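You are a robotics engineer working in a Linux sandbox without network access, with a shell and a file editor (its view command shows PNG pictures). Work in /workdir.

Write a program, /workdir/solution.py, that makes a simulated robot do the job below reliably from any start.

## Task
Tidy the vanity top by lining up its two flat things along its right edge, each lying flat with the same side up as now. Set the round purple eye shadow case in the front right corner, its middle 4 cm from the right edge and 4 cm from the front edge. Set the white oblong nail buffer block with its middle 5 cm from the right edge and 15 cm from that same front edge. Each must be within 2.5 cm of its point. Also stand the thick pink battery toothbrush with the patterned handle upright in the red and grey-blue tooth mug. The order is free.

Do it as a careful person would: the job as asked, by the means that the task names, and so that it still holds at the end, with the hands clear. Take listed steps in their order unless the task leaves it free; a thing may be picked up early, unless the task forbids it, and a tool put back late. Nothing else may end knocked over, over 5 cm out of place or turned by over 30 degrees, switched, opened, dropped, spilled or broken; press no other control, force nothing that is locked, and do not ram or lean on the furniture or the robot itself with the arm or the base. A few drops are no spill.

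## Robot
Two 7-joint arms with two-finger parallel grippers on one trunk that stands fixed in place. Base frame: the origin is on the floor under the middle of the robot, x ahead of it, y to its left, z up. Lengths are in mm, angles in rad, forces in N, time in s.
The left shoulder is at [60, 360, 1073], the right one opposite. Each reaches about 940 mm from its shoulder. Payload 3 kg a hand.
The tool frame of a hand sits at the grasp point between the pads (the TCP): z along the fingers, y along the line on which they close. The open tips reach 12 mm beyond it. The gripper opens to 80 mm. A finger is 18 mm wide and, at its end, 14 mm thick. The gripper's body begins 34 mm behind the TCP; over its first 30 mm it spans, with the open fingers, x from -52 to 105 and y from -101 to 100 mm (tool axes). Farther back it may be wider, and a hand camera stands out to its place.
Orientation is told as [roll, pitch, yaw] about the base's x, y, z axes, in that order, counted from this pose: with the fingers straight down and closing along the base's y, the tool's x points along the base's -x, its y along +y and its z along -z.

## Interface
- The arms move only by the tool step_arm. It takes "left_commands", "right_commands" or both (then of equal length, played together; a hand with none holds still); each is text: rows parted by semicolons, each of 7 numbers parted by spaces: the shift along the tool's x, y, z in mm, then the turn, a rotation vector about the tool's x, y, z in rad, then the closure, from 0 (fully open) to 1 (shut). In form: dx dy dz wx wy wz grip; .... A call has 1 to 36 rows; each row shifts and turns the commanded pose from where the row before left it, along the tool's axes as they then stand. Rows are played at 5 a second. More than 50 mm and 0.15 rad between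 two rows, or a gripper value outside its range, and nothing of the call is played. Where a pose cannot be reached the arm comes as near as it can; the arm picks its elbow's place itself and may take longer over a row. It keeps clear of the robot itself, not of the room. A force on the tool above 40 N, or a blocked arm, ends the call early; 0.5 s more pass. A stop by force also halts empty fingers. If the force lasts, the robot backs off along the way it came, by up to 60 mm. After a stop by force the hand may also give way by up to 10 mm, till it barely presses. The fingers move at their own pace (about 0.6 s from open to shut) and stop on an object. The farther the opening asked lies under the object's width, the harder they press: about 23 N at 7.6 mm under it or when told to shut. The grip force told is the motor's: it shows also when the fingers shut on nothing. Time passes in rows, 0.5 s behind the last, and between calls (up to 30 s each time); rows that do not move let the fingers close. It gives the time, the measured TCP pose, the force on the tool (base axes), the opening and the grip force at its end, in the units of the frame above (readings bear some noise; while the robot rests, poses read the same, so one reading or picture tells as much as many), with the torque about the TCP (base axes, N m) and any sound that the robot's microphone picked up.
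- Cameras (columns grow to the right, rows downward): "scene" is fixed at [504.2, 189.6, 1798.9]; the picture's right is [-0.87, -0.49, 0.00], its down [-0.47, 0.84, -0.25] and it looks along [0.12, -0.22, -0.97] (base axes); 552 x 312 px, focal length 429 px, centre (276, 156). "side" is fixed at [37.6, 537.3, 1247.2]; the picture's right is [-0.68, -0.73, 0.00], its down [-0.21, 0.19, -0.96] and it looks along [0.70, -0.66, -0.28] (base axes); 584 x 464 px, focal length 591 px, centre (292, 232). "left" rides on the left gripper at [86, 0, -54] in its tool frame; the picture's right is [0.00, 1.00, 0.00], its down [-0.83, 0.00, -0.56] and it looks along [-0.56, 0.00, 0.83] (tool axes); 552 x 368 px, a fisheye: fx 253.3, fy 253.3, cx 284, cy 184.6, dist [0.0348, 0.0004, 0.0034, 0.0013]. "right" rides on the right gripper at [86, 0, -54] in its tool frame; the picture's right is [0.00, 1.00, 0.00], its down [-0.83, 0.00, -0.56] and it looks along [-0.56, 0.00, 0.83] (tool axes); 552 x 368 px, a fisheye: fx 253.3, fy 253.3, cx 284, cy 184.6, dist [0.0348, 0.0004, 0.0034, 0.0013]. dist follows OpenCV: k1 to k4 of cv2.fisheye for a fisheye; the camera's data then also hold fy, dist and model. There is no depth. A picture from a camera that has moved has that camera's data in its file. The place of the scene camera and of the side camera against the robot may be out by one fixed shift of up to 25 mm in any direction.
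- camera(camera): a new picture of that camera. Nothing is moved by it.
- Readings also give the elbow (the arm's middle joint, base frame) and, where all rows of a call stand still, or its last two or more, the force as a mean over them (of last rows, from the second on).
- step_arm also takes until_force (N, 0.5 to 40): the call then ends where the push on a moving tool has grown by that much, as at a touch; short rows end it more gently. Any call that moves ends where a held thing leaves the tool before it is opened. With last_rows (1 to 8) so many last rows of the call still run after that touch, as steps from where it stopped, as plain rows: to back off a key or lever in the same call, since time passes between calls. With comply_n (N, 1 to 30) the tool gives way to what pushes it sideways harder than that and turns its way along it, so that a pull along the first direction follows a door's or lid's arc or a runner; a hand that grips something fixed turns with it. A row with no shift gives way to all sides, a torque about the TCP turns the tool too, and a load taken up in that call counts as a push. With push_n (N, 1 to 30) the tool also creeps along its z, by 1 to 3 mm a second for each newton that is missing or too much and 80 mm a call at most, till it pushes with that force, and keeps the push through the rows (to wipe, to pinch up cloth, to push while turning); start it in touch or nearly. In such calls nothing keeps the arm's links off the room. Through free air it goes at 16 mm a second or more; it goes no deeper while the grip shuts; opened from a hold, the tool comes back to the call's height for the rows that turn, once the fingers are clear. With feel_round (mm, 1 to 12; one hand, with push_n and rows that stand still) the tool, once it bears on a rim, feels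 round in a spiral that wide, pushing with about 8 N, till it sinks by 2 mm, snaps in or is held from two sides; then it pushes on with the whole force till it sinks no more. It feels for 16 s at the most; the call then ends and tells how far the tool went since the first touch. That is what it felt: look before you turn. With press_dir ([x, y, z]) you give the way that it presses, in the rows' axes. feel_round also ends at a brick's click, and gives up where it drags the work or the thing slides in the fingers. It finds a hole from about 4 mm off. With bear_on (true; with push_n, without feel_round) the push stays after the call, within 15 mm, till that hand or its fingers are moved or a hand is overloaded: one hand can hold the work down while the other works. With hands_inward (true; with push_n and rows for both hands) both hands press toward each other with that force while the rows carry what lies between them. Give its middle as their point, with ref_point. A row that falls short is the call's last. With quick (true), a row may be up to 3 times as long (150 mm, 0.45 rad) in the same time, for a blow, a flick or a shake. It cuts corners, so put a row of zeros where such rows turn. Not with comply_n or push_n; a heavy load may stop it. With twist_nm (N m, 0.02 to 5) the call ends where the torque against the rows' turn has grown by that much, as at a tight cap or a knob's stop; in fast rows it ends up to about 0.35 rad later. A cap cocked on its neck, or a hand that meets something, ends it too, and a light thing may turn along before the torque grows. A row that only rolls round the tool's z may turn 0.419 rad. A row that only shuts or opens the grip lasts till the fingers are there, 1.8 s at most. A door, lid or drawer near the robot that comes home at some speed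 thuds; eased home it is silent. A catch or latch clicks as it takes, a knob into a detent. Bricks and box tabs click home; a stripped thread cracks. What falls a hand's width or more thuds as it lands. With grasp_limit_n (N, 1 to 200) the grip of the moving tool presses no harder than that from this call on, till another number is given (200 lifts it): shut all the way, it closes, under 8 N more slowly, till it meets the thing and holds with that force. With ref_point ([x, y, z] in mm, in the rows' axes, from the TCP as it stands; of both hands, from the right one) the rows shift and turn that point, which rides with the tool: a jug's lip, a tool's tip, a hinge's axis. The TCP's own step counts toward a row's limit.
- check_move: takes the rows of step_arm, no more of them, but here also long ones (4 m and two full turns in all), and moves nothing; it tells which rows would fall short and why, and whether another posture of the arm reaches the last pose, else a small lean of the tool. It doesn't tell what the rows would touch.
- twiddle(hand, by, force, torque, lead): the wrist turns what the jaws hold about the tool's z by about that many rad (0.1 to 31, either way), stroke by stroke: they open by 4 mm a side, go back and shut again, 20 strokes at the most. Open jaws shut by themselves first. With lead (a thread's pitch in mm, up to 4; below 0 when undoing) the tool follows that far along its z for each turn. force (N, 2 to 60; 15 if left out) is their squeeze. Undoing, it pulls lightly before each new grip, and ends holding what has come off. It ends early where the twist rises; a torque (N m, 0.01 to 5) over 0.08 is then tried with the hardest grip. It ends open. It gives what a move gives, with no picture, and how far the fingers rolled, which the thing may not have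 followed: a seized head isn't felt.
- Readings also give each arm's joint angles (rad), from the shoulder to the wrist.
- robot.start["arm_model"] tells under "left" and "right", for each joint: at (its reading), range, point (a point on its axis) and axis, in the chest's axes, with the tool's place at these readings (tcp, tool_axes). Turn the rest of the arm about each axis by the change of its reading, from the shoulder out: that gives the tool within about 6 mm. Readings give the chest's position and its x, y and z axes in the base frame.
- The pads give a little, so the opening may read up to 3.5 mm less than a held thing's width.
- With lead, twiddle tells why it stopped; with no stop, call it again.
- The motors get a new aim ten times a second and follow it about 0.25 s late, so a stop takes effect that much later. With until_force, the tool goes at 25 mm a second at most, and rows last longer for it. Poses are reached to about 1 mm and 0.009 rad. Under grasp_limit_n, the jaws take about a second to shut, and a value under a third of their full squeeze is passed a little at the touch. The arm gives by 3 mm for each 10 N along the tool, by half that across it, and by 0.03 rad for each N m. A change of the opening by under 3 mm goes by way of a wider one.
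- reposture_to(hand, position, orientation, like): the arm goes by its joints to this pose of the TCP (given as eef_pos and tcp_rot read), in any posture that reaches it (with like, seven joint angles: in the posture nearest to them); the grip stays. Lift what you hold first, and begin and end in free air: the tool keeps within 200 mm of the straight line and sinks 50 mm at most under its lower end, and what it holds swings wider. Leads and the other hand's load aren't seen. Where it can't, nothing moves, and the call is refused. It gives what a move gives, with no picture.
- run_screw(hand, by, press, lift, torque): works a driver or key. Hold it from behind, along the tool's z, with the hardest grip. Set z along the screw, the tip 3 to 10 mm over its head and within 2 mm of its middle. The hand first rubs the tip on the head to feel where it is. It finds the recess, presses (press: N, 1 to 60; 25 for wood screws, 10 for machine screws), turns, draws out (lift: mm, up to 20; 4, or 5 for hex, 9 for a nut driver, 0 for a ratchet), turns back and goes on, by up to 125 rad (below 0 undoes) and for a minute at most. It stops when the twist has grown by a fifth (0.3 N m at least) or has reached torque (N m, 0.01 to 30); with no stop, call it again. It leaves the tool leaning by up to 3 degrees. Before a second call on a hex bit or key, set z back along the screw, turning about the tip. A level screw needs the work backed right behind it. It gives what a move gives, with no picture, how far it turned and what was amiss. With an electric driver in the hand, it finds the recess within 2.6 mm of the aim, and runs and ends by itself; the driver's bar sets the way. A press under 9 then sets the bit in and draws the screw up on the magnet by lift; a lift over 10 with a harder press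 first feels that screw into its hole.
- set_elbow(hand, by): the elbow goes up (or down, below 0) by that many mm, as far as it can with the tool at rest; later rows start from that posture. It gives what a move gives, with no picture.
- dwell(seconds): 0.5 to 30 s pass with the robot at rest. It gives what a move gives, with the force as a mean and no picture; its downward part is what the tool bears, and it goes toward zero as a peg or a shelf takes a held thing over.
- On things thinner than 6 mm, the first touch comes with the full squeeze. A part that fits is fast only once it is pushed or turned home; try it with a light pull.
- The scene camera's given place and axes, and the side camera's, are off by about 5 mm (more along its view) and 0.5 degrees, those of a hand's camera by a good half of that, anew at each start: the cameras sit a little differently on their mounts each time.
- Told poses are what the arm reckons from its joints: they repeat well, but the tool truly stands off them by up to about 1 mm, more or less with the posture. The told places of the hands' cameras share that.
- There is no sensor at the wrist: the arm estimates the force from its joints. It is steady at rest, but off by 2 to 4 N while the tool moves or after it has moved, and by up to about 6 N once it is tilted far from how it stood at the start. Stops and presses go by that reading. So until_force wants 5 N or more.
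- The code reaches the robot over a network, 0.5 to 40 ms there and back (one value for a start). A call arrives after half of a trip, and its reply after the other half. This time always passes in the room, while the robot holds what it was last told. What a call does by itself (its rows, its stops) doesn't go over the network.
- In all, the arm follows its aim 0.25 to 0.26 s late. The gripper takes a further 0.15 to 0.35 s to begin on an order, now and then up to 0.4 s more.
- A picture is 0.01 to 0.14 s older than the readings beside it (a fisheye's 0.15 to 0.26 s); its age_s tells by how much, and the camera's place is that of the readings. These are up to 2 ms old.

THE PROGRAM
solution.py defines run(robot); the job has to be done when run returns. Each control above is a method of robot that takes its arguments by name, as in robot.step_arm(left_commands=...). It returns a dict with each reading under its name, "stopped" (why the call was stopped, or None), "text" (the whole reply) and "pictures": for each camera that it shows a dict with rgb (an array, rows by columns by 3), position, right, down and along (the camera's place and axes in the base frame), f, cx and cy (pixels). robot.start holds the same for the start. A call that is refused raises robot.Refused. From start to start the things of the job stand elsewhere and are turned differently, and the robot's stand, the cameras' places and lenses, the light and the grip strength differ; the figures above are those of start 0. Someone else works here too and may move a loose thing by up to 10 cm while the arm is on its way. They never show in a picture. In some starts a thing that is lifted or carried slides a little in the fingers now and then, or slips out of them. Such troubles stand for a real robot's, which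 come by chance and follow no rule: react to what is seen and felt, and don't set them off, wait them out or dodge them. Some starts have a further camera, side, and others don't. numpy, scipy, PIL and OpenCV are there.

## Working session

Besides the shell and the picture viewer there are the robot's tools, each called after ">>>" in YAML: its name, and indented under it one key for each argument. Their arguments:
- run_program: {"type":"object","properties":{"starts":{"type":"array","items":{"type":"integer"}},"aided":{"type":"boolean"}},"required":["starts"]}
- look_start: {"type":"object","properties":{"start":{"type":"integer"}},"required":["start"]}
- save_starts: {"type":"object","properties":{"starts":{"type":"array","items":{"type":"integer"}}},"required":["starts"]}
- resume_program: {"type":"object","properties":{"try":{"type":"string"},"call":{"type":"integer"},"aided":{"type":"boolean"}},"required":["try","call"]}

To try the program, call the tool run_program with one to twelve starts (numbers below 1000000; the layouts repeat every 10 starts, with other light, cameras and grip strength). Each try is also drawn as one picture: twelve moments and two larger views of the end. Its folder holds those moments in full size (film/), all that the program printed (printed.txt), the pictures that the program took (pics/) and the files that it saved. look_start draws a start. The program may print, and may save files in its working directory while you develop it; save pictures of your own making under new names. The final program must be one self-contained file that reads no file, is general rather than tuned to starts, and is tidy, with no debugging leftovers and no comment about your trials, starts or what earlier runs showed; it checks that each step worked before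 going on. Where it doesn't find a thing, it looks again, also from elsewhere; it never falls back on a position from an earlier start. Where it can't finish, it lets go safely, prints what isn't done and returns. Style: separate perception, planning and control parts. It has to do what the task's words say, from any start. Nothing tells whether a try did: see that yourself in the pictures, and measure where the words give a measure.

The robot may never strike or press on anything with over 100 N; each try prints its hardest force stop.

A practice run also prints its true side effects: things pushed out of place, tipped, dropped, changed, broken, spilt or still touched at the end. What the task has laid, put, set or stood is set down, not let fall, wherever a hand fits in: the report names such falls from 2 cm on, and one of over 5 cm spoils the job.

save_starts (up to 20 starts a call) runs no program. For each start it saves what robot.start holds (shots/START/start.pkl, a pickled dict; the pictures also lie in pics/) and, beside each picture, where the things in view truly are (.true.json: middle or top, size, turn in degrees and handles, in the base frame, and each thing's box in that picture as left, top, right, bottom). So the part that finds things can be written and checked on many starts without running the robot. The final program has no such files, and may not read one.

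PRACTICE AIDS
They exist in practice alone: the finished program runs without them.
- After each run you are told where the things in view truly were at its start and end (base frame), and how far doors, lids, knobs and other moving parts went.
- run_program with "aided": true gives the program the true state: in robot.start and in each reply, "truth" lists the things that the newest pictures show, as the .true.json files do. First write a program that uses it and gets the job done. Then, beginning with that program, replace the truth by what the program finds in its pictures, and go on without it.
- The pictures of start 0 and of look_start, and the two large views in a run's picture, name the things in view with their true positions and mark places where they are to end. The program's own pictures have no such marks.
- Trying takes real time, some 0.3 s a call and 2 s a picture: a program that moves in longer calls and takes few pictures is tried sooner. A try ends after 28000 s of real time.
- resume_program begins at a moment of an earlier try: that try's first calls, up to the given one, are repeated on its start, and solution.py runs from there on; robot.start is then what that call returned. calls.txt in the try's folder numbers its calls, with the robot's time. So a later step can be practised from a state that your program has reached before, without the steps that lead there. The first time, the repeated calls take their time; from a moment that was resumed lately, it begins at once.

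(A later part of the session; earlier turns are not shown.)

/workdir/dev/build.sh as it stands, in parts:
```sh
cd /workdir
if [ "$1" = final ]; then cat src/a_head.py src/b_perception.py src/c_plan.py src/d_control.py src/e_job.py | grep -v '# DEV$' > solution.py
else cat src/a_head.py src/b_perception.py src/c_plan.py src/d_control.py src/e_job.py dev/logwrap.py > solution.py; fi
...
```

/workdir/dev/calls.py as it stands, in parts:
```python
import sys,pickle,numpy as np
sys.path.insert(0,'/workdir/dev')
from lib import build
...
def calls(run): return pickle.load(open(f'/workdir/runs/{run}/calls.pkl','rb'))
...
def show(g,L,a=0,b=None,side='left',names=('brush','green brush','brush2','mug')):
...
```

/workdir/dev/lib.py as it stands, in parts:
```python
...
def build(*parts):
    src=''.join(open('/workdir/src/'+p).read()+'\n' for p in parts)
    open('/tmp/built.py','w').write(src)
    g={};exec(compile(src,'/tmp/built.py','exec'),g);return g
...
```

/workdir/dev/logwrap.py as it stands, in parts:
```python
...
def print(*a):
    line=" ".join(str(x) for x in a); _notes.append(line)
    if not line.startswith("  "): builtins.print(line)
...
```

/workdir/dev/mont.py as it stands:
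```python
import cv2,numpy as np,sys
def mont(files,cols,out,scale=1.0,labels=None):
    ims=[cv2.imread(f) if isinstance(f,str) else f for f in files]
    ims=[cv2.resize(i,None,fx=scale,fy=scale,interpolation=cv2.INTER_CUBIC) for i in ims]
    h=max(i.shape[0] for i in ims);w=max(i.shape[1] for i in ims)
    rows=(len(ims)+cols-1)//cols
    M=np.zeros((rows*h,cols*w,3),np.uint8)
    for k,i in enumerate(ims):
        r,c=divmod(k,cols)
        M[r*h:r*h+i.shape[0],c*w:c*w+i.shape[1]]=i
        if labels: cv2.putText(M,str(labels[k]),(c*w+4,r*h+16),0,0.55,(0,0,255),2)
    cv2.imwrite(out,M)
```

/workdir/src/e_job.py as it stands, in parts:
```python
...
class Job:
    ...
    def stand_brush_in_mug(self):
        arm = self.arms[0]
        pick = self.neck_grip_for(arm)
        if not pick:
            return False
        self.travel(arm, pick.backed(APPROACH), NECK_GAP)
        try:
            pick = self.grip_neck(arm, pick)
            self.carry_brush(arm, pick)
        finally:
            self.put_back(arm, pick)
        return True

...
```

>>> run_program:
  starts: [42,43,44,45,46,47,48,49,50,51,52,53]
  aided: true

```text
start 42: the program ran to its end; ended at 169 s after 117 calls; force stops 0; side effects: none; picture: runs/016_start42/film.png
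truly, at the start (base frame, mm): nail buffer middle [537.0, 71.0, 838.0], turned -90.0 degrees; vanity right top top [600.0, 0.0, 830.0], turned -90.0 degrees; eye shadow case middle [619.0, 79.0, 835.0], turned -70.0 degrees; battery toothbrush middle [806.0, 157.0, 919.0], turned -90.0 degrees; tooth mug middle [789.0, 78.0, 893.0], turned -90.0 degrees; lotion bottle pump middle [766.0, -318.0, 1033.0], slid to -0.0 (shut 0.0, open 13.0); lotion bottle pump middle [667.0, -326.0, 993.0], slid to -0.0 (shut 0.0, open 13.0); mouth rinse bottle flip lid middle [754.0, -41.0, 1000.0], turned to -0.0 degrees (shut 0.0, open 150.0); toothbrush middle [723.0, -53.0, 938.0], turned -122.0 degrees; toothbrush middle [710.0, -41.0, 938.0], turned -141.0 degrees; deodorant can cap middle [624.0, -448.0, 961.0], turned -80.0 degrees; toothbrush middle [702.0, -24.0, 938.0], turned -165.0 degrees; hairspray can cap middle [722.0, -450.0, 951.0], turned -90.0 degrees; toothbrush middle [701.0, -8.0, 938.0], turned 175.0 degrees; toothbrush middle [788.0, -38.0, 938.0], turned -33.0 degrees; toothbrush middle [706.0, 9.0, 938.0], turned 153.0 degrees
truly, at the end (base frame, mm): nail buffer middle [623.0, -60.0, 838.0], turned -1.0 degrees; vanity right top top [600.0, 0.0, 830.0], turned -90.0 degrees; eye shadow case middle [511.0, -67.0, 835.0], turned -70.0 degrees; battery toothbrush middle [788.0, 75.0, 923.0], turned -114.0 degrees; tooth mug middle [789.0, 78.0, 893.0], turned -90.0 degrees; lotion bottle pump middle [667.0, -326.0, 993.0], slid to -0.0 (shut 0.0, open 13.0); deodorant can cap middle [624.0, -448.0, 961.0], turned -80.0 degrees; washbasin tap lever middle [777.0, 398.0, 937.0], turned to -0.0 degrees (shut 0.0, open 28.0)
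truly, parts that move: lotion bottle pump slides from 0 (shut) to 13 (open) mm: -0 at the start, -0 to -0 on the way, -0 at the end; mouth rinse bottle flip lid turns from 0 (shut) to 150 (open) degrees: -0 at the start, -0 to -0 on the way, -0 at the end; eye shadow case lid turns from 0 (shut) to 125 (open) degrees: -0 at the start, -0 to -0 on the way, -0 at the end; washbasin tap lever turns from 0 (shut) to 28 (open) degrees: -0 at the start, -0 to -0 on the way, -0 at the end
Done.

start 43: the program ran to its end; ended at 217 s after 147 calls; force stops 0; side effects: none; picture: runs/016_start43/film.png
truly, at the start (base frame, mm): nail buffer middle [519.0, -43.0, 838.0], turned -90.0 degrees; vanity right top top [600.0, -50.0, 830.0], turned -90.0 degrees; eye shadow case middle [640.0, 10.0, 835.0], turned -90.0 degrees; battery toothbrush middle [806.0, 107.0, 919.0], turned -90.0 degrees; tooth mug middle [789.0, 28.0, 893.0], turned -90.0 degrees; lotion bottle pump middle [667.0, -376.0, 993.0], slid to -0.0 (shut 0.0, open 13.0); washbasin tap lever middle [777.0, 348.0, 937.0], turned to -0.0 degrees (shut 0.0, open 28.0); lotion bottle pump middle [766.0, -368.0, 1033.0], slid to -0.0 (shut 0.0, open 13.0); deodorant can cap middle [624.0, -498.0, 961.0], turned -80.0 degrees; mouth rinse bottle flip lid middle [754.0, -91.0, 1000.0], turned to -0.0 degrees (shut 0.0, open 150.0); toothbrush middle [710.0, -91.0, 938.0], turned -141.0 degrees; toothbrush middle [702.0, -74.0, 938.0], turned -165.0 degrees; toothbrush middle [723.0, -103.0, 938.0], turned -122.0 degrees; toothbrush middle [706.0, -41.0, 938.0], turned 153.0 degrees; toothbrush middle [701.0, -58.0, 938.0], turned 175.0 degrees; hair claw jaw middle [778.0, 417.0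, 856.0], turned to -0.0 degrees (shut 0.0, open 50.0)
truly, at the end (base frame, mm): nail buffer middle [625.0, -109.0, 838.0], turned -179.0 degrees; vanity right top top [600.0, -50.0, 830.0], turned -90.0 degrees; eye shadow case middle [510.0, -120.0, 835.0], turned -90.0 degrees; battery toothbrush middle [783.0, 30.0, 923.0], turned -112.0 degrees; tooth mug middle [789.0, 28.0, 893.0], turned -90.0 degrees; lotion bottle pump middle [667.0, -376.0, 993.0], slid to -0.0 (shut 0.0, open 13.0); deodorant can cap middle [624.0, -498.0, 961.0], turned -80.0 degrees; lotion bottle pump middle [766.0, -368.0, 1033.0], slid to -0.0 (shut 0.0, open 13.0); sun spray bottle cap middle [618.0, -588.0, 946.0], turned -90.0 degrees; deodorant can cap middle [618.0, -412.0, 856.0], turned -90.0 degrees; hairspray can cap middle [722.0, -500.0, 951.0], turned -90.0 degrees; washbasin tap lever middle [777.0, 348.0, 937.0], turned to -0.0 degrees (shut 0.0, open 28.0); deodorant can middle [624.0, -498.0, 863.0], turned -80.0 degrees; lotion bottle middle [674.0, -378.0, 866.0], turned -105.0 degrees; eye shadow case lid middle [510.0, -120.0, 843.0], turned to -0.0 degrees (shut 0.0, open 125.0); hand lotion bottle pump middle [795.0, 601.0, 1029.0], slid to -0.0 (shut 0.0, open 13.0)
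truly, parts that move: lotion bottle pump slides from 0 (shut) to 13 (open) mm: -0 at the start, -0 to -0 on the way, -0 at the end; washbasin tap lever turns from 0 (shut) to 28 (open) degrees: -0 at the start, -0 to -0 on the way, -0 at the end; mouth rinse bottle flip lid turns from 0 (shut) to 150 (open) degrees: -0 at the start, -0 to -0 on the way, -0 at the end; hair claw jaw turns from 0 (shut) to 50 (open) degrees: -0 at the start, -0 to -0 on the way, -0 at the end; eye shadow case lid turns from 0 (shut) to 125 (open) degrees: -0 at the start, -0 to -0 on the way, -0 at the end; hand lotion bottle pump slides from 0 (shut) to 13 (open) mm: -0 at the start, -0 to -0 on the way, -0 at the end
Looking again: the buffer was missed
Done.

start 44: the program ran to its end; ended at 189 s after 136 calls; force stops 0; side effects: none; picture: runs/016_start44/film.png
truly, at the start (base frame, mm): nail buffer middle [592.0, -40.0, 838.0], turned -90.0 degrees; vanity right top top [650.0, -100.0, 830.0], turned -90.0 degrees; eye shadow case middle [679.0, -65.0, 835.0], turned -17.0 degrees; battery toothbrush middle [856.0, 57.0, 919.0], turned -90.0 degrees; tooth mug middle [839.0, -22.0, 893.0], turned -90.0 degrees; lotion bottle pump middle [717.0, -426.0, 993.0], slid to -0.0 (shut 0.0, open 13.0); toothbrush middle [756.0, -91.0, 938.0], turned 153.0 degrees; toothbrush middle [751.0, -108.0, 938.0], turned 175.0 degrees; toothbrush middle [752.0, -125.0, 938.0], turned -165.0 degrees; eye shadow case lid middle [679.0, -65.0, 843.0], turned to -0.0 degrees (shut 0.0, open 125.0); mouth rinse bottle flip lid middle [804.0, -141.0, 1000.0], turned to -0.0 degrees (shut 0.0, open 150.0); lotion bottle pump middle [816.0, -418.0, 1033.0], slid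 to -0.0 (shut 0.0, open 13.0); washbasin tap lever middle [827.0, 298.0, 937.0], turned to -0.0 degrees (shut 0.0, open 28.0); toothbrush middle [760.0, -142.0, 938.0], turned -141.0 degrees; toothbrush middle [773.0, -153.0, 938.0], turned -122.0 degrees; toothbrush middle [821.0, -72.0, 938.0], turned 60.0 degrees
truly, at the end (base frame, mm): nail buffer middle [671.0, -157.0, 838.0], turned 0.0 degrees; vanity right top top [650.0, -100.0, 830.0], turned -90.0 degrees; eye shadow case middle [561.0, -167.0, 835.0], turned -16.0 degrees; battery toothbrush middle [831.0, -22.0, 923.0], turned -113.0 degrees; tooth mug middle [839.0, -22.0, 893.0], turned -90.0 degrees; washbasin tap lever middle [827.0, 298.0, 937.0], turned to -0.0 degrees (shut 0.0, open 28.0); hand lotion bottle pump middle [845.0, 551.0, 1029.0], slid to -0.0 (shut 0.0, open 13.0)
truly, parts that move: lotion bottle pump slides from 0 (shut) to 13 (open) mm: -0 at the start, -0 to -0 on the way, -0 at the end; eye shadow case lid turns from 0 (shut) to 125 (open) degrees: -0 at the start, -0 to -0 on the way, 0 at the end; mouth rinse bottle flip lid turns from 0 (shut) to 150 (open) degrees: -0 at the start, -0 to -0 on the way, -0 at the end; washbasin tap lever turns from 0 (shut) to 28 (open) degrees: -0 at the start, -0 to -0 on the way, -0 at the end; hand lotion bottle pump slides from 0 (shut) to 13 (open) mm: -0 at the start, -0 to -0 on the way, -0 at the end
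Looking again: a finger met something beside the case
Done.

start 45: the program ran to its end; ended at 177 s after 120 calls; force stops 0; side effects: none; picture: runs/016_start45/film.png
truly, at the start (base frame, mm): nail buffer middle [402.0, 59.0, 838.0], turned -90.0 degrees; vanity right top top [500.0, -50.0, 830.0], turned -90.0 degrees; eye shadow case middle [506.0, 41.0, 835.0], turned 95.0 degrees; battery toothbrush middle [706.0, 107.0, 919.0], turned -90.0 degrees; tooth mug middle [689.0, 28.0, 893.0], turned -90.0 degrees; mouth rinse bottle flip lid middle [654.0, -91.0, 1000.0], turned to -0.0 degrees (shut 0.0, open 150.0); lotion bottle pump middle [567.0, -376.0, 993.0], slid to -0.0 (shut 0.0, open 13.0); lotion bottle pump middle [666.0, -368.0, 1033.0], slid to -0.0 (shut 0.0, open 13.0); toothbrush middle [623.0, -103.0, 938.0], turned -122.0 degrees; toothbrush middle [610.0, -91.0, 938.0], turned -141.0 degrees; toothbrush middle [602.0, -74.0, 938.0], turned -165.0 degrees; toothbrush middle [601.0, -58.0, 938.0], turned 175.0 degrees; toothbrush middle [606.0, -41.0, 938.0], turned 153.0 degrees; toothbrush middle [688.0, -88.0, 938.0], turned -33.0 degrees; mouth rinse bottle middle [654.0, -91.0, 917.0], turned -90.0 degrees; toothpaste tube middle [680.0, -57.0, 938.0], turned -85.0 degrees
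truly, at the end (base frame, mm): nail buffer middle [523.0, -110.0, 838.0], turned -1.0 degrees; vanity right top top [500.0, -50.0, 830.0], turned -90.0 degrees; eye shadow case middle [412.0, -117.0, 835.0], turned 95.0 degrees; battery toothbrush middle [684.0, 30.0, 923.0], turned -113.0 degrees; tooth mug middle [689.0, 28.0, 893.0], turned -90.0 degrees; lotion bottle pump middle [567.0, -376.0, 993.0], slid to -0.0 (shut 0.0, open 13.0); deodorant can cap middle [524.0, -498.0, 961.0], turned -80.0 degrees; lotion bottle pump middle [666.0, -368.0, 1033.0], slid to -0.0 (shut 0.0, open 13.0); sun spray bottle cap middle [518.0, -588.0, 946.0], turned -90.0 degrees; deodorant can cap middle [518.0, -412.0, 856.0], turned -90.0 degrees; hairspray can cap middle [622.0, -500.0, 951.0], turned -90.0 degrees; washbasin tap lever middle [677.0, 348.0, 937.0], turned to -0.0 degrees (shut 0.0, open 28.0); deodorant can middle [524.0, -498.0, 863.0], turned -80.0 degrees; lotion bottle middle [574.0, -378.0, 866.0], turned -105.0 degrees; eye shadow case lid middle [412.0, -117.0, 843.0], turned to -0.0 degrees (shut 0.0, open 125.0); hand lotion bottle pump middle [695.0, 601.0, 1029.0], slid to -0.0 (shut 0.0, open 13.0)
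truly, parts that move: mouth rinse bottle flip lid turns from 0 (shut) to 150 (open) degrees: -0 at the start, -0 to -0 on the way, -0 at the end; lotion bottle pump slides from 0 (shut) to 13 (open) mm: -0 at the start, -0 to -0 on the way, -0 at the end; eye shadow case lid turns from 0 (shut) to 125 (open) degrees: -0 at the start, -0 to -0 on the way, -0 at the end; washbasin tap lever turns from 0 (shut) to 28 (open) degrees: -0 at the start, -0 to -0 on the way, -0 at the end; hand lotion bottle pump slides from 0 (shut) to 13 (open) mm: -0 at the start, -0 to -0 on the way, -0 at the end
Done.

start 46: the program ran to its end; ended at 172 s after 118 calls; force stops 0; side effects: none; picture: runs/016_start46/film.png
truly, at the start (base frame, mm): nail buffer middle [460.0, -6.0, 838.0], turned -90.0 degrees; vanity right top top [550.0, 0.0, 830.0], turned -90.0 degrees; eye shadow case middle [549.0, 95.0, 835.0], turned -109.0 degrees; battery toothbrush middle [756.0, 157.0, 919.0], turned -90.0 degrees; tooth mug middle [739.0, 78.0, 893.0], turned -90.0 degrees; lotion bottle pump middle [617.0, -326.0, 993.0], slid to -0.0 (shut 0.0, open 13.0); lotion bottle pump middle [716.0, -318.0, 1033.0], slid to -0.0 (shut 0.0, open 13.0); mouth rinse bottle flip lid middle [704.0, -41.0, 1000.0], turned to -0.0 degrees (shut 0.0, open 150.0); washbasin tap lever middle [727.0, 398.0, 937.0], turned to -0.0 degrees (shut 0.0, open 28.0); toothbrush middle [673.0, -53.0, 938.0], turned -122.0 degrees; toothbrush middle [660.0, -41.0, 938.0], turned -141.0 degrees; toothbrush middle [652.0, -24.0, 938.0], turned -165.0 degrees; toothbrush middle [651.0, -8.0, 938.0], turned 175.0 degrees; deodorant can cap middle [574.0, -448.0, 961.0], turned -80.0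 degrees; toothbrush middle [656.0, 9.0, 938.0], turned 153.0 degrees; toothbrush middle [738.0, -38.0, 938.0], turned -33.0 degrees
truly, at the end (base frame, mm): nail buffer middle [574.0, -61.0, 838.0], turned 1.0 degrees; vanity right top top [550.0, 0.0, 830.0], turned -90.0 degrees; eye shadow case middle [462.0, -70.0, 835.0], turned -109.0 degrees; battery toothbrush middle [728.0, 80.0, 923.0], turned -90.0 degrees; tooth mug middle [734.0, 76.0, 893.0], turned -87.0 degrees; lotion bottle pump middle [617.0, -326.0, 993.0], slid to -0.0 (shut 0.0, open 13.0); deodorant can cap middle [574.0, -448.0, 961.0], turned -80.0 degrees; washbasin tap lever middle [727.0, 398.0, 937.0], turned to -0.0 degrees (shut 0.0, open 28.0); sun spray bottle cap middle [568.0, -538.0, 946.0], turned -90.0 degrees; deodorant can cap middle [568.0, -362.0, 856.0], turned -90.0 degrees; lotion bottle pump middle [716.0, -318.0, 1033.0], slid to -0.0 (shut 0.0, open 13.0); hand lotion bottle pump middle [745.0, 651.0, 1029.0], slid to -0.0 (shut 0.0, open 13.0); hairspray can cap middle [672.0, -450.0, 951.0], turned -90.0 degrees; deodorant can middle [574.0, -448.0, 863.0], turned -80.0 degrees
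truly, parts that move: lotion bottle pump slides from 0 (shut) to 13 (open) mm: -0 at the start, -0 to -0 on the way, -0 at the end; mouth rinse bottle flip lid turns from 0 (shut) to 150 (open) degrees: -0 at the start, -0 to -0 on the way, -0 at the end; washbasin tap lever turns from 0 (shut) to 28 (open) degrees: -0 at the start, -0 to -0 on the way, -0 at the end; eye shadow case lid turns from 0 (shut) to 125 (open) degrees: -0 at the start, -0 to -0 on the way, -0 at the end; hand lotion bottle pump slides from 0 (shut) to 13 (open) mm: -0 at the start, -0 to -0 on the way, -0 at the end
Done.

start 47: the program ran to its end; ended at 182 s after 121 calls; force stops 0; side effects: none; picture: runs/016_start47/film.png
truly, at the start (base frame, mm): nail buffer middle [377.0, 488.0, 838.0], turned -45.0 degrees; vanity right top top [459.0, 531.0, 830.0], turned -45.0 degrees; eye shadow case middle [439.0, 650.0, 835.0], turned 130.0 degrees; battery toothbrush middle [494.0, 787.0, 919.0], turned -45.0 degrees; tooth mug middle [538.0, 719.0, 893.0], turned -45.0 degrees; toothbrush middle [549.0, 585.0, 938.0], turned -120.0 degrees; toothbrush middle [536.0, 597.0, 938.0], turned -140.0 degrees; mouth rinse bottle flip lid middle [598.0, 611.0, 1000.0], turned to -0.0 degrees (shut 0.0, open 150.0); toothbrush middle [528.0, 612.0, 938.0], turned -161.0 degrees; toothbrush middle [566.0, 579.0, 938.0], turned -96.0 degrees; toothbrush middle [583.0, 580.0, 938.0], turned -77.0 degrees; toothpaste tube middle [544.0, 639.0, 920.0], turned 30.0 degrees; toothbrush middle [561.0, 672.0, 938.0], turned 105.0 degrees; mouth rinse bottle middle [598.0, 611.0, 917.0], turned -45.0 degrees; toothbrush middle [619.0, 637.0, 938.0], turned 12.0 degrees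; toothpaste tube middle [592.0, 653.0, 938.0], turned -40.0 degrees
truly, at the end (base frame, mm): nail buffer middle [520.0, 508.0, 838.0], turned 46.0 degrees; vanity right top top [459.0, 531.0, 830.0], turned -45.0 degrees; eye shadow case middle [448.0, 419.0, 835.0], turned 130.0 degrees; battery toothbrush middle [537.0, 711.0, 923.0], turned -42.0 degrees; tooth mug middle [537.0, 719.0, 893.0], turned -45.0 degrees; washbasin tap lever middle [303.0, 937.0, 937.0], turned to -0.0 degrees (shut 0.0, open 28.0)
truly, parts that move: mouth rinse bottle flip lid turns from 0 (shut) to 150 (open) degrees: -0 at the start, -0 to -0 on the way, -0 at the end; eye shadow case lid turns from 0 (shut) to 125 (open) degrees: -0 at the start, -0 to -0 on the way, -0 at the end; washbasin tap lever turns from 0 (shut) to 28 (open) degrees: -0 at the start, -0 to -0 on the way, -0 at the end; lotion bottle pump slides from 0 (shut) to 13 (open) mm: -0 at the start, -0 to -0 on the way, -0 at the end
Done.

start 48: the program ran to its end; ended at 166 s after 115 calls; force stops 0; side effects: none; picture: runs/016_start48/film.png
truly, at the start (base frame, mm): nail buffer middle [638.0, -80.0, 838.0], turned -90.0 degrees; vanity right top top [700.0, -50.0, 830.0], turned -90.0 degrees; eye shadow case middle [740.0, 10.0, 835.0], turned -90.0 degrees; battery toothbrush middle [906.0, 107.0, 919.0], turned -90.0 degrees; tooth mug middle [889.0, 28.0, 893.0], turned -90.0 degrees; lotion bottle pump middle [767.0, -376.0, 993.0], slid to -0.0 (shut 0.0, open 13.0); washbasin tap lever middle [877.0, 348.0, 937.0], turned to -0.0 degrees (shut 0.0, open 28.0); lotion bottle pump middle [866.0, -368.0, 1033.0], slid to -0.0 (shut 0.0, open 13.0);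 toothbrush middle [810.0, -92.0, 938.0], turned -141.0 degrees; toothbrush middle [802.0, -75.0, 938.0], turned -165.0 degrees; deodorant can cap middle [724.0, -498.0, 961.0], turned -80.0 degrees; mouth rinse bottle flip lid middle [854.0, -91.0, 1000.0], turned to -0.0 degrees (shut 0.0, open 150.0); toothbrush middle [823.0, -103.0, 938.0], turned -122.0 degrees; toothbrush middle [801.0, -58.0, 938.0], turned 175.0 degrees; toothbrush middle [806.0, -41.0, 938.0], turned 153.0 degrees; deodorant can cap middle [718.0, -412.0, 856.0], turned -90.0 degrees
truly, at the end (base frame, mm): nail buffer middle [724.0, -111.0, 838.0], turned 0.0 degrees; vanity right top top [700.0, -50.0, 830.0], turned -90.0 degrees; eye shadow case middle [611.0, -121.0, 835.0], turned -90.0 degrees; battery toothbrush middle [885.0, 19.0, 923.0], turned -89.0 degrees; tooth mug middle [887.0, 26.0, 893.0], turned -89.0 degrees; washbasin tap lever middle [877.0, 348.0, 937.0], turned to -0.0 degrees (shut 0.0, open 28.0); hand lotion bottle pump middle [895.0, 601.0, 1029.0], slid to -0.0 (shut 0.0, open 13.0)
truly, parts that move: lotion bottle pump slides from 0 (shut) to 13 (open) mm: -0 at the start, -0 to -0 on the way, -0 at the end; washbasin tap lever turns from 0 (shut) to 28 (open) degrees: -0 at the start, -0 to -0 on the way, -0 at the end; mouth rinse bottle flip lid turns from 0 (shut) to 150 (open) degrees: -0 at the start, -0 to -0 on the way, -0 at the end; eye shadow case lid turns from 0 (shut) to 125 (open) degrees: -0 at the start, -0 to -0 on the way, -0 at the end; hand lotion bottle pump slides from 0 (shut) to 13 (open) mm: -0 at the start, -0 to -0 on the way, -0 at the end
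Done.

start 49: the program ran to its end; ended at 189 s after 135 calls; force stops 0; side effects: none; picture: runs/016_start49/film.png
truly, at the start (base frame, mm): nail buffer middle [497.0, -64.0, 838.0], turned -90.0 degrees; vanity right top top [600.0, -50.0, 830.0], turned -90.0 degrees; eye shadow case middle [574.0, 1.0, 835.0], turned -118.0 degrees; battery toothbrush middle [806.0, 107.0, 919.0], turned -90.0 degrees; tooth mug middle [789.0, 28.0, 893.0], turned -90.0 degrees; lotion bottle pump middle [667.0, -376.0, 993.0], slid to -0.0 (shut 0.0, open 13.0); lotion bottle pump middle [766.0, -368.0, 1033.0], slid to -0.0 (shut 0.0, open 13.0); deodorant can cap middle [624.0, -498.0, 961.0], turned -80.0 degrees; hairspray can cap middle [722.0, -500.0, 951.0], turned -90.0 degrees; dry shampoo can cap middle [778.0, -555.0, 991.0], turned -90.0 degrees; sun spray bottle cap middle [618.0, -588.0, 946.0], turned -90.0 degrees; deodorant can cap middle [618.0, -412.0, 856.0], turned -90.0 degrees; mouth rinse bottle flip lid middle [754.0, -91.0, 1000.0], turned to -0.0 degrees (shut 0.0, open 150.0); mousse can cap middle [784.0, -488.0, 931.0], turned -90.0 degrees; lotion bottle middle [674.0, -378.0, 866.0], turned -105.0 degrees; washbasin tap lever middle [777.0, 348.0, 937.0], turned to -0.0 degrees (shut 0.0, open 28.0)
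truly, at the end (base frame, mm): nail buffer middle [624.0, -113.0, 838.0], turned 0.0 degrees; vanity right top top [600.0, -50.0, 830.0], turned -90.0 degrees; eye shadow case middle [511.0, -121.0, 835.0], turned -124.0 degrees; battery toothbrush middle [787.0, 23.0, 923.0], turned -114.0 degrees; tooth mug middle [789.0, 28.0, 893.0], turned -90.0 degrees; washbasin tap lever middle [777.0, 348.0, 937.0], turned to -0.0 degrees (shut 0.0, open 28.0); lotion bottle pump middle [667.0, -376.0, 993.0], slid to -0.0 (shut 0.0, open 13.0); deodorant can cap middle [624.0, -498.0, 961.0], turned -80.0 degrees; hand lotion bottle pump middle [795.0, 602.0, 1029.0], slid to -0.0 (shut 0.0, open 13.0)
truly, parts that move: lotion bottle pump slides from 0 (shut) to 13 (open) mm: -0 at the start, -0 to -0 on the way, -0 at the end; mouth rinse bottle flip lid turns from 0 (shut) to 150 (open) degrees: -0 at the start, -0 to -0 on the way, -0 at the end; washbasin tap lever turns from 0 (shut) to 28 (open) degrees: -0 at the start, -0 to -0 on the way, -0 at the end; eye shadow case lid turns from 0 (shut) to 125 (open) degrees: -0 at the start, -0 to -0 on the way, -0 at the end; hand lotion bottle pump slides from 0 (shut) to 13 (open) mm: -0 at the start, -0 to -0 on the way, -0 at the end
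Looking again: the case was missed
Done.

start 50: the program ran to its end; ended at 191 s after 137 calls; force stops 0; side effects: none; picture: runs/016_start50/film.png
truly, at the start (base frame, mm): nail buffer middle [577.0, 76.0, 838.0], turned -90.0 degrees; vanity right top top [650.0, 0.0, 830.0], turned -90.0 degrees; eye shadow case middle [638.0, 37.0, 835.0], turned -12.0 degrees; battery toothbrush middle [856.0, 157.0, 919.0], turned -90.0 degrees; tooth mug middle [839.0, 78.0, 893.0], turned -90.0 degrees; lotion bottle pump middle [717.0, -326.0, 993.0], slid to -0.0 (shut 0.0, open 13.0); lotion bottle pump middle [816.0, -318.0, 1033.0], slid to -0.0 (shut 0.0, open 13.0); mouth rinse bottle flip lid middle [804.0, -41.0, 1000.0], turned to -0.0 degrees (shut 0.0, open 150.0); toothbrush middle [773.0, -53.0, 938.0], turned -122.0 degrees; toothbrush middle [760.0, -42.0, 938.0], turned -141.0 degrees; toothbrush middle [752.0, -25.0, 938.0], turned -165.0 degrees; toothbrush middle [751.0, -8.0, 938.0], turned 175.0 degrees; deodorant can cap middle [674.0, -448.0, 961.0], turned -80.0 degrees; toothbrush middle [756.0, 9.0, 938.0], turned 153.0 degrees; toothbrush middle [838.0, -38.0, 938.0], turned -33.0 degrees; mouth rinse bottle middle [804.0, -41.0, 917.0], turned -90.0 degrees
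truly, at the end (base frame, mm): nail buffer middle [673.0, -59.0, 838.0], turned 1.0 degrees; vanity right top top [650.0, 0.0, 830.0], turned -90.0 degrees; eye shadow case middle [561.0, -69.0, 835.0], turned -12.0 degrees; battery toothbrush middle [832.0, 80.0, 923.0], turned -113.0 degrees; tooth mug middle [839.0, 78.0, 893.0], turned -90.0 degrees; washbasin tap lever middle [827.0, 398.0, 937.0], turned to -0.0 degrees (shut 0.0, open 28.0); hand lotion bottle pump middle [845.0, 651.0, 1029.0], slid to -0.0 (shut 0.0, open 13.0); deodorant can cap middle [674.0, -448.0, 961.0], turned -80.0 degrees; lotion bottle pump middle [717.0, -326.0, 993.0], slid to -0.0 (shut 0.0, open 13.0)
truly, parts that move: lotion bottle pump slides from 0 (shut) to 13 (open) mm: -0 at the start, -0 to -0 on the way, -0 at the end; mouth rinse bottle flip lid turns from 0 (shut) to 150 (open) degrees: -0 at the start, -0 to -0 on the way, -0 at the end; eye shadow case lid turns from 0 (shut) to 125 (open) degrees: -0 at the start, -0 to -0 on the way, -0 at the end; washbasin tap lever turns from 0 (shut) to 28 (open) degrees: -0 at the start, -0 to -0 on the way, -0 at the end; hand lotion bottle pump slides from 0 (shut) to 13 (open) mm: -0 at the start, -0 to -0 on the way, -0 at the end
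Looking again: the buffer was missed
Done.

start 51: the program ran to its end; ended at 166 s after 114 calls; force stops 0; side effects: none; picture: runs/016_start51/film.png
truly, at the start (base frame, mm): nail buffer middle [555.0, -122.0, 838.0], turned -90.0 degrees; vanity right top top [600.0, -50.0, 830.0], turned -90.0 degrees; eye shadow case middle [612.0, 34.0, 835.0], turned -83.0 degrees; battery toothbrush middle [806.0, 107.0, 919.0], turned -90.0 degrees; tooth mug middle [789.0, 28.0, 893.0], turned -90.0 degrees; lotion bottle pump middle [667.0, -376.0, 993.0], slid to -0.0 (shut 0.0, open 13.0); lotion bottle pump middle [766.0, -368.0, 1033.0], slid to -0.0 (shut 0.0, open 13.0); mouth rinse bottle flip lid middle [754.0, -91.0, 1000.0], turned to -0.0 degrees (shut 0.0, open 150.0); toothbrush middle [710.0, -91.0, 938.0], turned -141.0 degrees; toothbrush middle [723.0, -103.0, 938.0], turned -122.0 degrees; toothbrush middle [702.0, -74.0, 938.0], turned -165.0 degrees; toothbrush middle [701.0, -58.0, 938.0], turned 175.0 degrees; toothbrush middle [706.0, -41.0, 938.0], turned 153.0 degrees; deodorant can cap middle [624.0, -498.0, 961.0], turned -80.0 degrees; toothbrush middle [788.0, -88.0, 938.0], turned -33.0 degrees; mouth rinse bottle middle [754.0, -91.0, 917.0], turned -90.0 degrees
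truly, at the end (base frame, mm): nail buffer middle [625.0, -111.0, 838.0], turned 0.0 degrees; vanity right top top [600.0, -50.0, 830.0], turned -90.0 degrees; eye shadow case middle [512.0, -122.0, 835.0], turned -83.0 degrees; battery toothbrush middle [781.0, 25.0, 923.0], turned -108.0 degrees; tooth mug middle [789.0, 28.0, 893.0], turned -90.0 degrees; washbasin tap lever middle [777.0, 348.0, 937.0], turned to -0.0 degrees (shut 0.0, open 28.0); lotion bottle pump middle [667.0, -376.0, 993.0], slid to -0.0 (shut 0.0, open 13.0); deodorant can cap middle [624.0, -498.0, 961.0], turned -80.0 degrees; hand lotion bottle pump middle [795.0, 601.0, 1029.0], slid to -0.0 (shut 0.0, open 13.0)
truly, parts that move: lotion bottle pump slides from 0 (shut) to 13 (open) mm: -0 at the start, -0 to -0 on the way, -0 at the end; mouth rinse bottle flip lid turns from 0 (shut) to 150 (open) degrees: -0 at the start, -0 to -0 on the way, -0 at the end; eye shadow case lid turns from 0 (shut) to 125 (open) degrees: -0 at the start, -0 to -0 on the way, 0 at the end; washbasin tap lever turns from 0 (shut) to 28 (open) degrees: -0 at the start, -0 to -0 on the way, -0 at the end; hand lotion bottle pump slides from 0 (shut) to 13 (open) mm: -0 at the start, -0 to -0 on the way, -0 at the end
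Done.

start 52: the program ran to its end; ended at 261 s after 191 calls; force stops 0; side effects: kid cup tipped; kid cup was pushed out of place; hair grip was pushed out of place; picture: runs/016_start52/film.png
truly, at the start (base frame, mm): nail buffer middle [537.0, 71.0, 838.0], turned -90.0 degrees; vanity right top top [600.0, 0.0, 830.0], turned -90.0 degrees; eye shadow case middle [619.0, 79.0, 835.0], turned -70.0 degrees; battery toothbrush middle [806.0, 157.0, 919.0], turned -90.0 degrees; tooth mug middle [789.0, 78.0, 893.0], turned -90.0 degrees; lotion bottle pump middle [667.0, -326.0, 993.0], slid to -0.0 (shut 0.0, open 13.0); lotion bottle pump middle [766.0, -318.0, 1033.0], slid to -0.0 (shut 0.0, open 13.0); mouth rinse bottle flip lid middle [754.0, -41.0, 1000.0], turned to -0.0 degrees (shut 0.0, open 150.0); toothbrush middle [710.0, -41.0, 938.0], turned -141.0 degrees; toothbrush middle [723.0, -53.0, 938.0], turned -122.0 degrees; toothbrush middle [702.0, -24.0, 938.0], turned -165.0 degrees; toothbrush middle [701.0, -8.0, 938.0], turned 175.0 degrees; deodorant can cap middle [624.0, -448.0, 961.0], turned -80.0 degrees; toothbrush middle [706.0, 9.0, 938.0], turned 153.0 degrees; toothbrush middle [788.0, -38.0, 938.0], turned -33.0 degrees; washbasin tap lever middle [777.0, 398.0, 937.0], turned to -0.0 degrees (shut 0.0, open 28.0)
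truly, at the end (base frame, mm): nail buffer middle [624.0, -59.0, 838.0], turned 0.0 degrees; vanity right top top [600.0, 0.0, 830.0], turned -90.0 degrees; eye shadow case middle [512.0, -68.0, 835.0], turned -70.0 degrees; battery toothbrush middle [581.0, 94.0, 846.0], turned -51.0 degrees; tooth mug middle [657.0, 74.0, 859.0], turned -71.0 degrees; lotion bottle pump middle [667.0, -326.0, 993.0], slid to -0.0 (shut 0.0, open 13.0); washbasin tap lever middle [777.0, 398.0, 937.0], turned to -0.0 degrees (shut 0.0, open 28.0); deodorant can cap middle [624.0, -448.0, 961.0], turned -80.0 degrees
truly, parts that move: lotion bottle pump slides from 0 (shut) to 13 (open) mm: -0 at the start, -0 to -0 on the way, -0 at the end; mouth rinse bottle flip lid turns from 0 (shut) to 150 (open) degrees: -0 at the start, -0 to -0 on the way, -0 at the end; washbasin tap lever turns from 0 (shut) to 28 (open) degrees: -0 at the start, -0 to -0 on the way, -0 at the end; eye shadow case lid turns from 0 (shut) to 125 (open) degrees: -0 at the start, -0 to -0 on the way, -0 at the end; hair claw jaw turns from 0 (shut) to 50 (open) degrees: -0 at the start, -0 to -0 on the way, -0 at the end
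Looking again: the buffer was missed
Not done: brush

start 53: the program ran to its end; ended at 225 s after 162 calls; force stops 0; side effects: none; picture: runs/016_start53/film.png
truly, at the start (base frame, mm): nail buffer middle [519.0, -43.0, 838.0], turned -90.0 degrees; vanity right top top [600.0, -50.0, 830.0], turned -90.0 degrees; eye shadow case middle [640.0, 10.0, 835.0], turned -90.0 degrees; battery toothbrush middle [806.0, 107.0, 919.0], turned -90.0 degrees; tooth mug middle [789.0, 28.0, 893.0], turned -90.0 degrees; lotion bottle pump middle [667.0, -376.0, 993.0], slid to -0.0 (shut 0.0, open 13.0); washbasin tap lever middle [777.0, 348.0, 937.0], turned to -0.0 degrees (shut 0.0, open 28.0); toothbrush middle [706.0, -41.0, 938.0], turned 153.0 degrees; lotion bottle pump middle [766.0, -368.0, 1033.0], slid to -0.0 (shut 0.0, open 13.0); toothbrush middle [772.0, -22.0, 938.0], turned 60.0 degrees; toothbrush middle [701.0, -58.0, 938.0], turned 175.0 degrees; mouth rinse bottle flip lid middle [754.0, -91.0, 1000.0], turned to -0.0 degrees (shut 0.0, open 150.0); deodorant can cap middle [624.0, -498.0, 961.0], turned -80.0 degrees; toothbrush middle [702.0, -74.0, 938.0], turned -165.0 degrees; battery toothbrush middle [808.0, 77.0, 919.0], turned -90.0 degrees; toothbrush middle [710.0, -91.0, 938.0], turned -141.0 degrees
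truly, at the end (base frame, mm): nail buffer middle [625.0, -109.0, 838.0], turned 1.0 degrees; vanity right top top [600.0, -50.0, 830.0], turned -90.0 degrees; eye shadow case middle [511.0, -121.0, 835.0], turned -90.0 degrees; battery toothbrush middle [774.0, 34.0, 924.0], turned -91.0 degrees; tooth mug middle [788.0, 28.0, 893.0], turned -90.0 degrees; lotion bottle pump middle [667.0, -376.0, 993.0], slid to -0.0 (shut 0.0, open 13.0); deodorant can cap middle [624.0, -498.0, 961.0], turned -80.0 degrees; washbasin tap lever middle [777.0, 348.0, 937.0], turned to -0.0 degrees (shut 0.0, open 28.0); hand lotion bottle pump middle [795.0, 601.0, 1029.0], slid to -0.0 (shut 0.0, open 13.0); sun spray bottle cap middle [618.0, -588.0, 946.0], turned -90.0 degrees
truly, parts that move: lotion bottle pump slides from 0 (shut) to 13 (open) mm: -0 at the start, -0 to -0 on the way, -0 at the end; washbasin tap lever turns from 0 (shut) to 28 (open) degrees: -0 at the start, -0 to -0 on the way, -0 at the end; mouth rinse bottle flip lid turns from 0 (shut) to 150 (open) degrees: -0 at the start, -0 to -0 on the way, -0 at the end; eye shadow case lid turns from 0 (shut) to 125 (open) degrees: -0 at the start, -0 to -0 on the way, -0 at the end; hand lotion bottle pump slides from 0 (shut) to 13 (open) mm: -0 at the start, -0 to -0 on the way, -0 at the end
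Looking again: the case was missed
Looking again: the case did not reach its place
Done.
```

```bash
cd /workdir; cat > /tmp/s.py <<'E'
import sys
sys.path.insert(0,'/workdir/dev')
from calls import *
g=build('a_head.py','b_perception.py')
for run in sys.argv[1:]:
    L=calls(run)
    idx=[i for i,c in enumerate(L) if 'put_back' in c[3] or 'carry_brush' in c[3]]
    print(run,idx[0],idx[-1])
    print(''.join(l for l in open(f'runs/{run}/notes.txt') if l.startswith(('  held','  down','  follow mug'))).replace('\n',';'))
    show(g,L,idx[0]+5,min(idx[-1],idx[0]+45)+3,names=('brush','mug'))
E
python3 /tmp/s.py 016_start52 016_start46 016_start48 016_start53| sed 's/take_next_step>//; s/stopped in row \([0-9]*\).*got/STOP\1/' | grep -v '^[0-9]* camer'
```

```text
016_start52 107 120
  held [48.7  0.1 43.2] [0.89 0.88];  held [48.8  0.1 42.9] [0.86 0.88];  follow mug [ 3.1 -3.6] [0.87 0.31];  held [49.1  0.1 42.7] [0.8  0.88];  held [47.8 -0.2 42.8] [0.86 0.85];  follow mug [-0.8 -0.8] [0.76 0.4 ];  down [-0.3  0.7 -2. ] [-0.28  0.75  0.74  1.88  0.08 -0.3  -0.47];
112 step_ carry_brush>move t=156 [315.1 188.5 300.3] yaw-21 gap5.9 F[ 0.1 -0.7 -1.7]  | brush[314 189 237]t4 mug[317 188  63]
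115 step_ carry_brush>feel t=166 [310.4 207.  202.9] yaw-27 gap5.9 F[-0.5 -1.4  0.1]  | brush[311 198 140]t7 mug[317 188  63]
117 step_ carry_brush>feel t=170 [309.  211.3 156.6] yaw-29 gap5.9 F[ 0.3 -1.6  0.6] STOP15 | brush[310 201  94]t9 mug[317 188  63]
118 step_ carry_brush>set_gap t=171 [309.  211.3 156.6] yaw-29 gap27.9 F[ 1.3 -1.   0.1]  | brush[311 193  94]t4 mug[317 188  63]
119 step_ put_back>feel t=174 [287.7 225.5 171.9] yaw-29 gap27.9 F[ 0.7 -2.1 -1. ]  | brush[295 207 109]t5 mug[307 197  63]
120 step_ put_back t=176 [237.9 258.5 208.9] yaw-29 gap27.9 F[ 0.6 -1.1 -1.6]  | brush[244 240 146]t5 mug[255 225  63]t1
122 step_ survey>looks>try_travel t=179 [-60.7 130.2 200.5] yaw0 gap80.0 F[ 0.7 -1.5  0.2]  | brush[109 204  16]t89 mug[185 184  29]t87
016_start46 84 98
  held [48.9  0.1 43.3] [0.88 0.88];  held [48.8  0.1 43.2] [0.85 0.88];  follow mug [ 3.4 -3. ] [0.88 0.3 ];  held [48.1  0.7 44.1] [0.72 0.88];  held [47.4  1.  45.3] [0.69 0.88];  follow mug [-3.6  0.6] [0.55 0.4 ];  down [ 1.   0.8 -2.5] [ 0.9   0.56 -0.48  2.02  0.49 -0.26  0.18];
89 step_ carry_brush>move t=124 [315.  188.  301.4] yaw-17 gap5.5 F[ 2.   0.5 -1.6]  | brush[313 189 238]t4 mug[317 188  63]
92 step_ carry_brush>feel t=134 [311.9 201.6 215.9] yaw1 gap5.5 F[0.5 0.7 0. ]  | brush[310 194 153]t8 mug[315 187  63]
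93 step_ carry_brush>feel t=136 [311.2 205.2 205.2] yaw1 gap5.5 F[ 1.2  2.3 -0.6]  | brush[310 195 142]t10 mug[314 187  63]
95 step_ carry_brush>feel t=139 [310.3 209.9 156.4] yaw1 gap5.5 F[ 2.6  2.4 -0.5] STOP15 | brush[310 197  94]t11 mug[312 186  63]
96 step_ carry_brush>set_gap t=141 [310.3 209.9 156.5] yaw1 gap27.6 F[2.8 2.  0.5]  | brush[308 191  94]t8 mug[312 186  63]
97 step_ put_back>feel t=143 [286.6 213.  174.9] yaw1 gap27.6 F[ 2.2 -0.3 -0.2]  | brush[302 199  94]t6 mug[312 186  63]
98 step_ put_back t=145 [231.4 220.5 217.5] yaw1 gap27.6 F[3.2 0.6 0.8]  | brush[306 190  93] mug[312 186  63]
100 step_ survey>make_ready>unwind><genexpr>>try_travel t=148 [-41.1 220.1 340.5] yaw-38 gap79.7 F[ 1.2  1.2 -1.5]  | brush[306 190  93] mug[312 186  63]
016_start48 84 98
  held [49.3  0.2 43. ] [0.88 0.88];  held [48.8  0.2 42.2] [0.87 0.85];  follow mug [ 2.5 -1.7] [0.89 0.29];  held [50.1  0.2 46.5] [0.87 0.88];  held [49.2  0.2 48.5] [0.76 0.88];  follow mug [1.4 1.6] [0.72 0.42];  down [-0.9  1.1 -1.7] [ 0.46  0.9  -0.18  1.25 -0.48  0.14  0.96];
89 step_ carry_brush>move t=124 [314.3 186.8 300. ] yaw-21 gap5.7 F[-0.5 -2.   0.3]  | brush[315 187 233]t1 mug[317 188  63]
92 step_ carry_brush>feel t=134 [310.5 198.2 225.4] yaw1 gap5.7 F[ 1.3 -2.5  0.1]  | brush[310 193 158]t6 mug[317 188  63]
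93 step_ carry_brush>feel t=136 [308.9 204.9 207.4] yaw1 gap5.7 F[ 1.1 -1.8  1. ]  | brush[310 196 141]t9 mug[317 188  63]
95 step_ carry_brush>feel t=140 [307.1 210.  160.2] yaw1 gap5.7 F[ 1.5 -1.1  5.1]  | brush[308 198  94]t11 mug[315 186  63]
96 step_ carry_brush>set_gap t=141 [307.1 209.9 160.3] yaw1 gap27.7 F[ 1.5 -2.4  0.4]  | brush[306 193  94]t7 mug[315 186  63]
97 step_ put_back>feel t=144 [284.  212.6 176.4] yaw1 gap27.7 F[ 1.4 -1.3  0.7]  | brush[305 193  94]t11 mug[315 186  63]
98 step_ put_back t=146 [229.6 220.5 220.5] yaw1 gap27.7 F[ 0.5 -1.7 -0.8]  | brush[313 179  93] mug[315 186  63]
100 step_ survey>looks>try_travel t=148 [-61.8 128.9 199.6] yaw-0 gap79.6 F[ 0.2 -0.3 -1.4]  | brush[313 179  93] mug[315 186  63]
016_start53 131 145
  held [49.6 -0.3 42.8] [0.9  0.88];  held [53.3 -0.5 41.8] [0.87 0.88];  follow mug [ 2.3 -3.3] [0.89 0.27];  held [52.8 -0.5 42.7] [0.87 0.88];  held [52.2 -0.4 44.9] [0.79 0.88];  follow mug [0.8 0.6] [0.78 0.39];  down [-0.1  0.8 -2.2] [ 0.88  0.72 -0.59  1.77 -0.25 -0.16  0.92];
136 step_ carry_brush>move t=183 [312.3 186.4 303.8] yaw-23 gap5.8 F[ 0.8 -1.1  0.2]  | brush[313 187 237]t1 mug[317 188  63]
139 step_ carry_brush>feel t=193 [312.6 197.3 224.3] yaw-1 gap5.8 F[-1.  -1.3 -0.1]  | brush[312 192 158]t5 mug[317 188  63]
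140 step_ carry_brush>feel t=195 [312.7 203.6 206.7] yaw-2 gap5.8 F[ 0.8 -1.1  0.9]  | brush[312 195 141]t9 mug[317 188  63]
142 step_ carry_brush>feel t=199 [312.7 210.5 159.3] yaw-2 gap5.8 F[ 0.3 -0.1  3. ]  | brush[312 199  94]t11 mug[317 188  63]
143 step_ carry_brush>set_gap t=201 [312.6 210.7 157.2] yaw-2 gap27.9 F[ 0.2 -1.9  1.4]  | brush[310 193  94]t7 mug[317 188  63]
144 step_ put_back>feel t=203 [288.8 214.2 175.3] yaw-2 gap27.9 F[ 0.3 -1.3  1. ]  | brush[302 193  94]t14 mug[316 188  63]
145 step_ put_back t=205 [233.3 223.5 217.1] yaw-2 gap27.9 F[ 0.6 -2.   0.6]  | brush[302 194  94]t14 mug[316 188  63]
147 step_ survey>looks>try_travel t=208 [-61.6 128.3 201.9] yaw0 gap80.1 F[0.3 0.9 0.3]  | brush[302 194  94]t14 mug[316 188  63]
```

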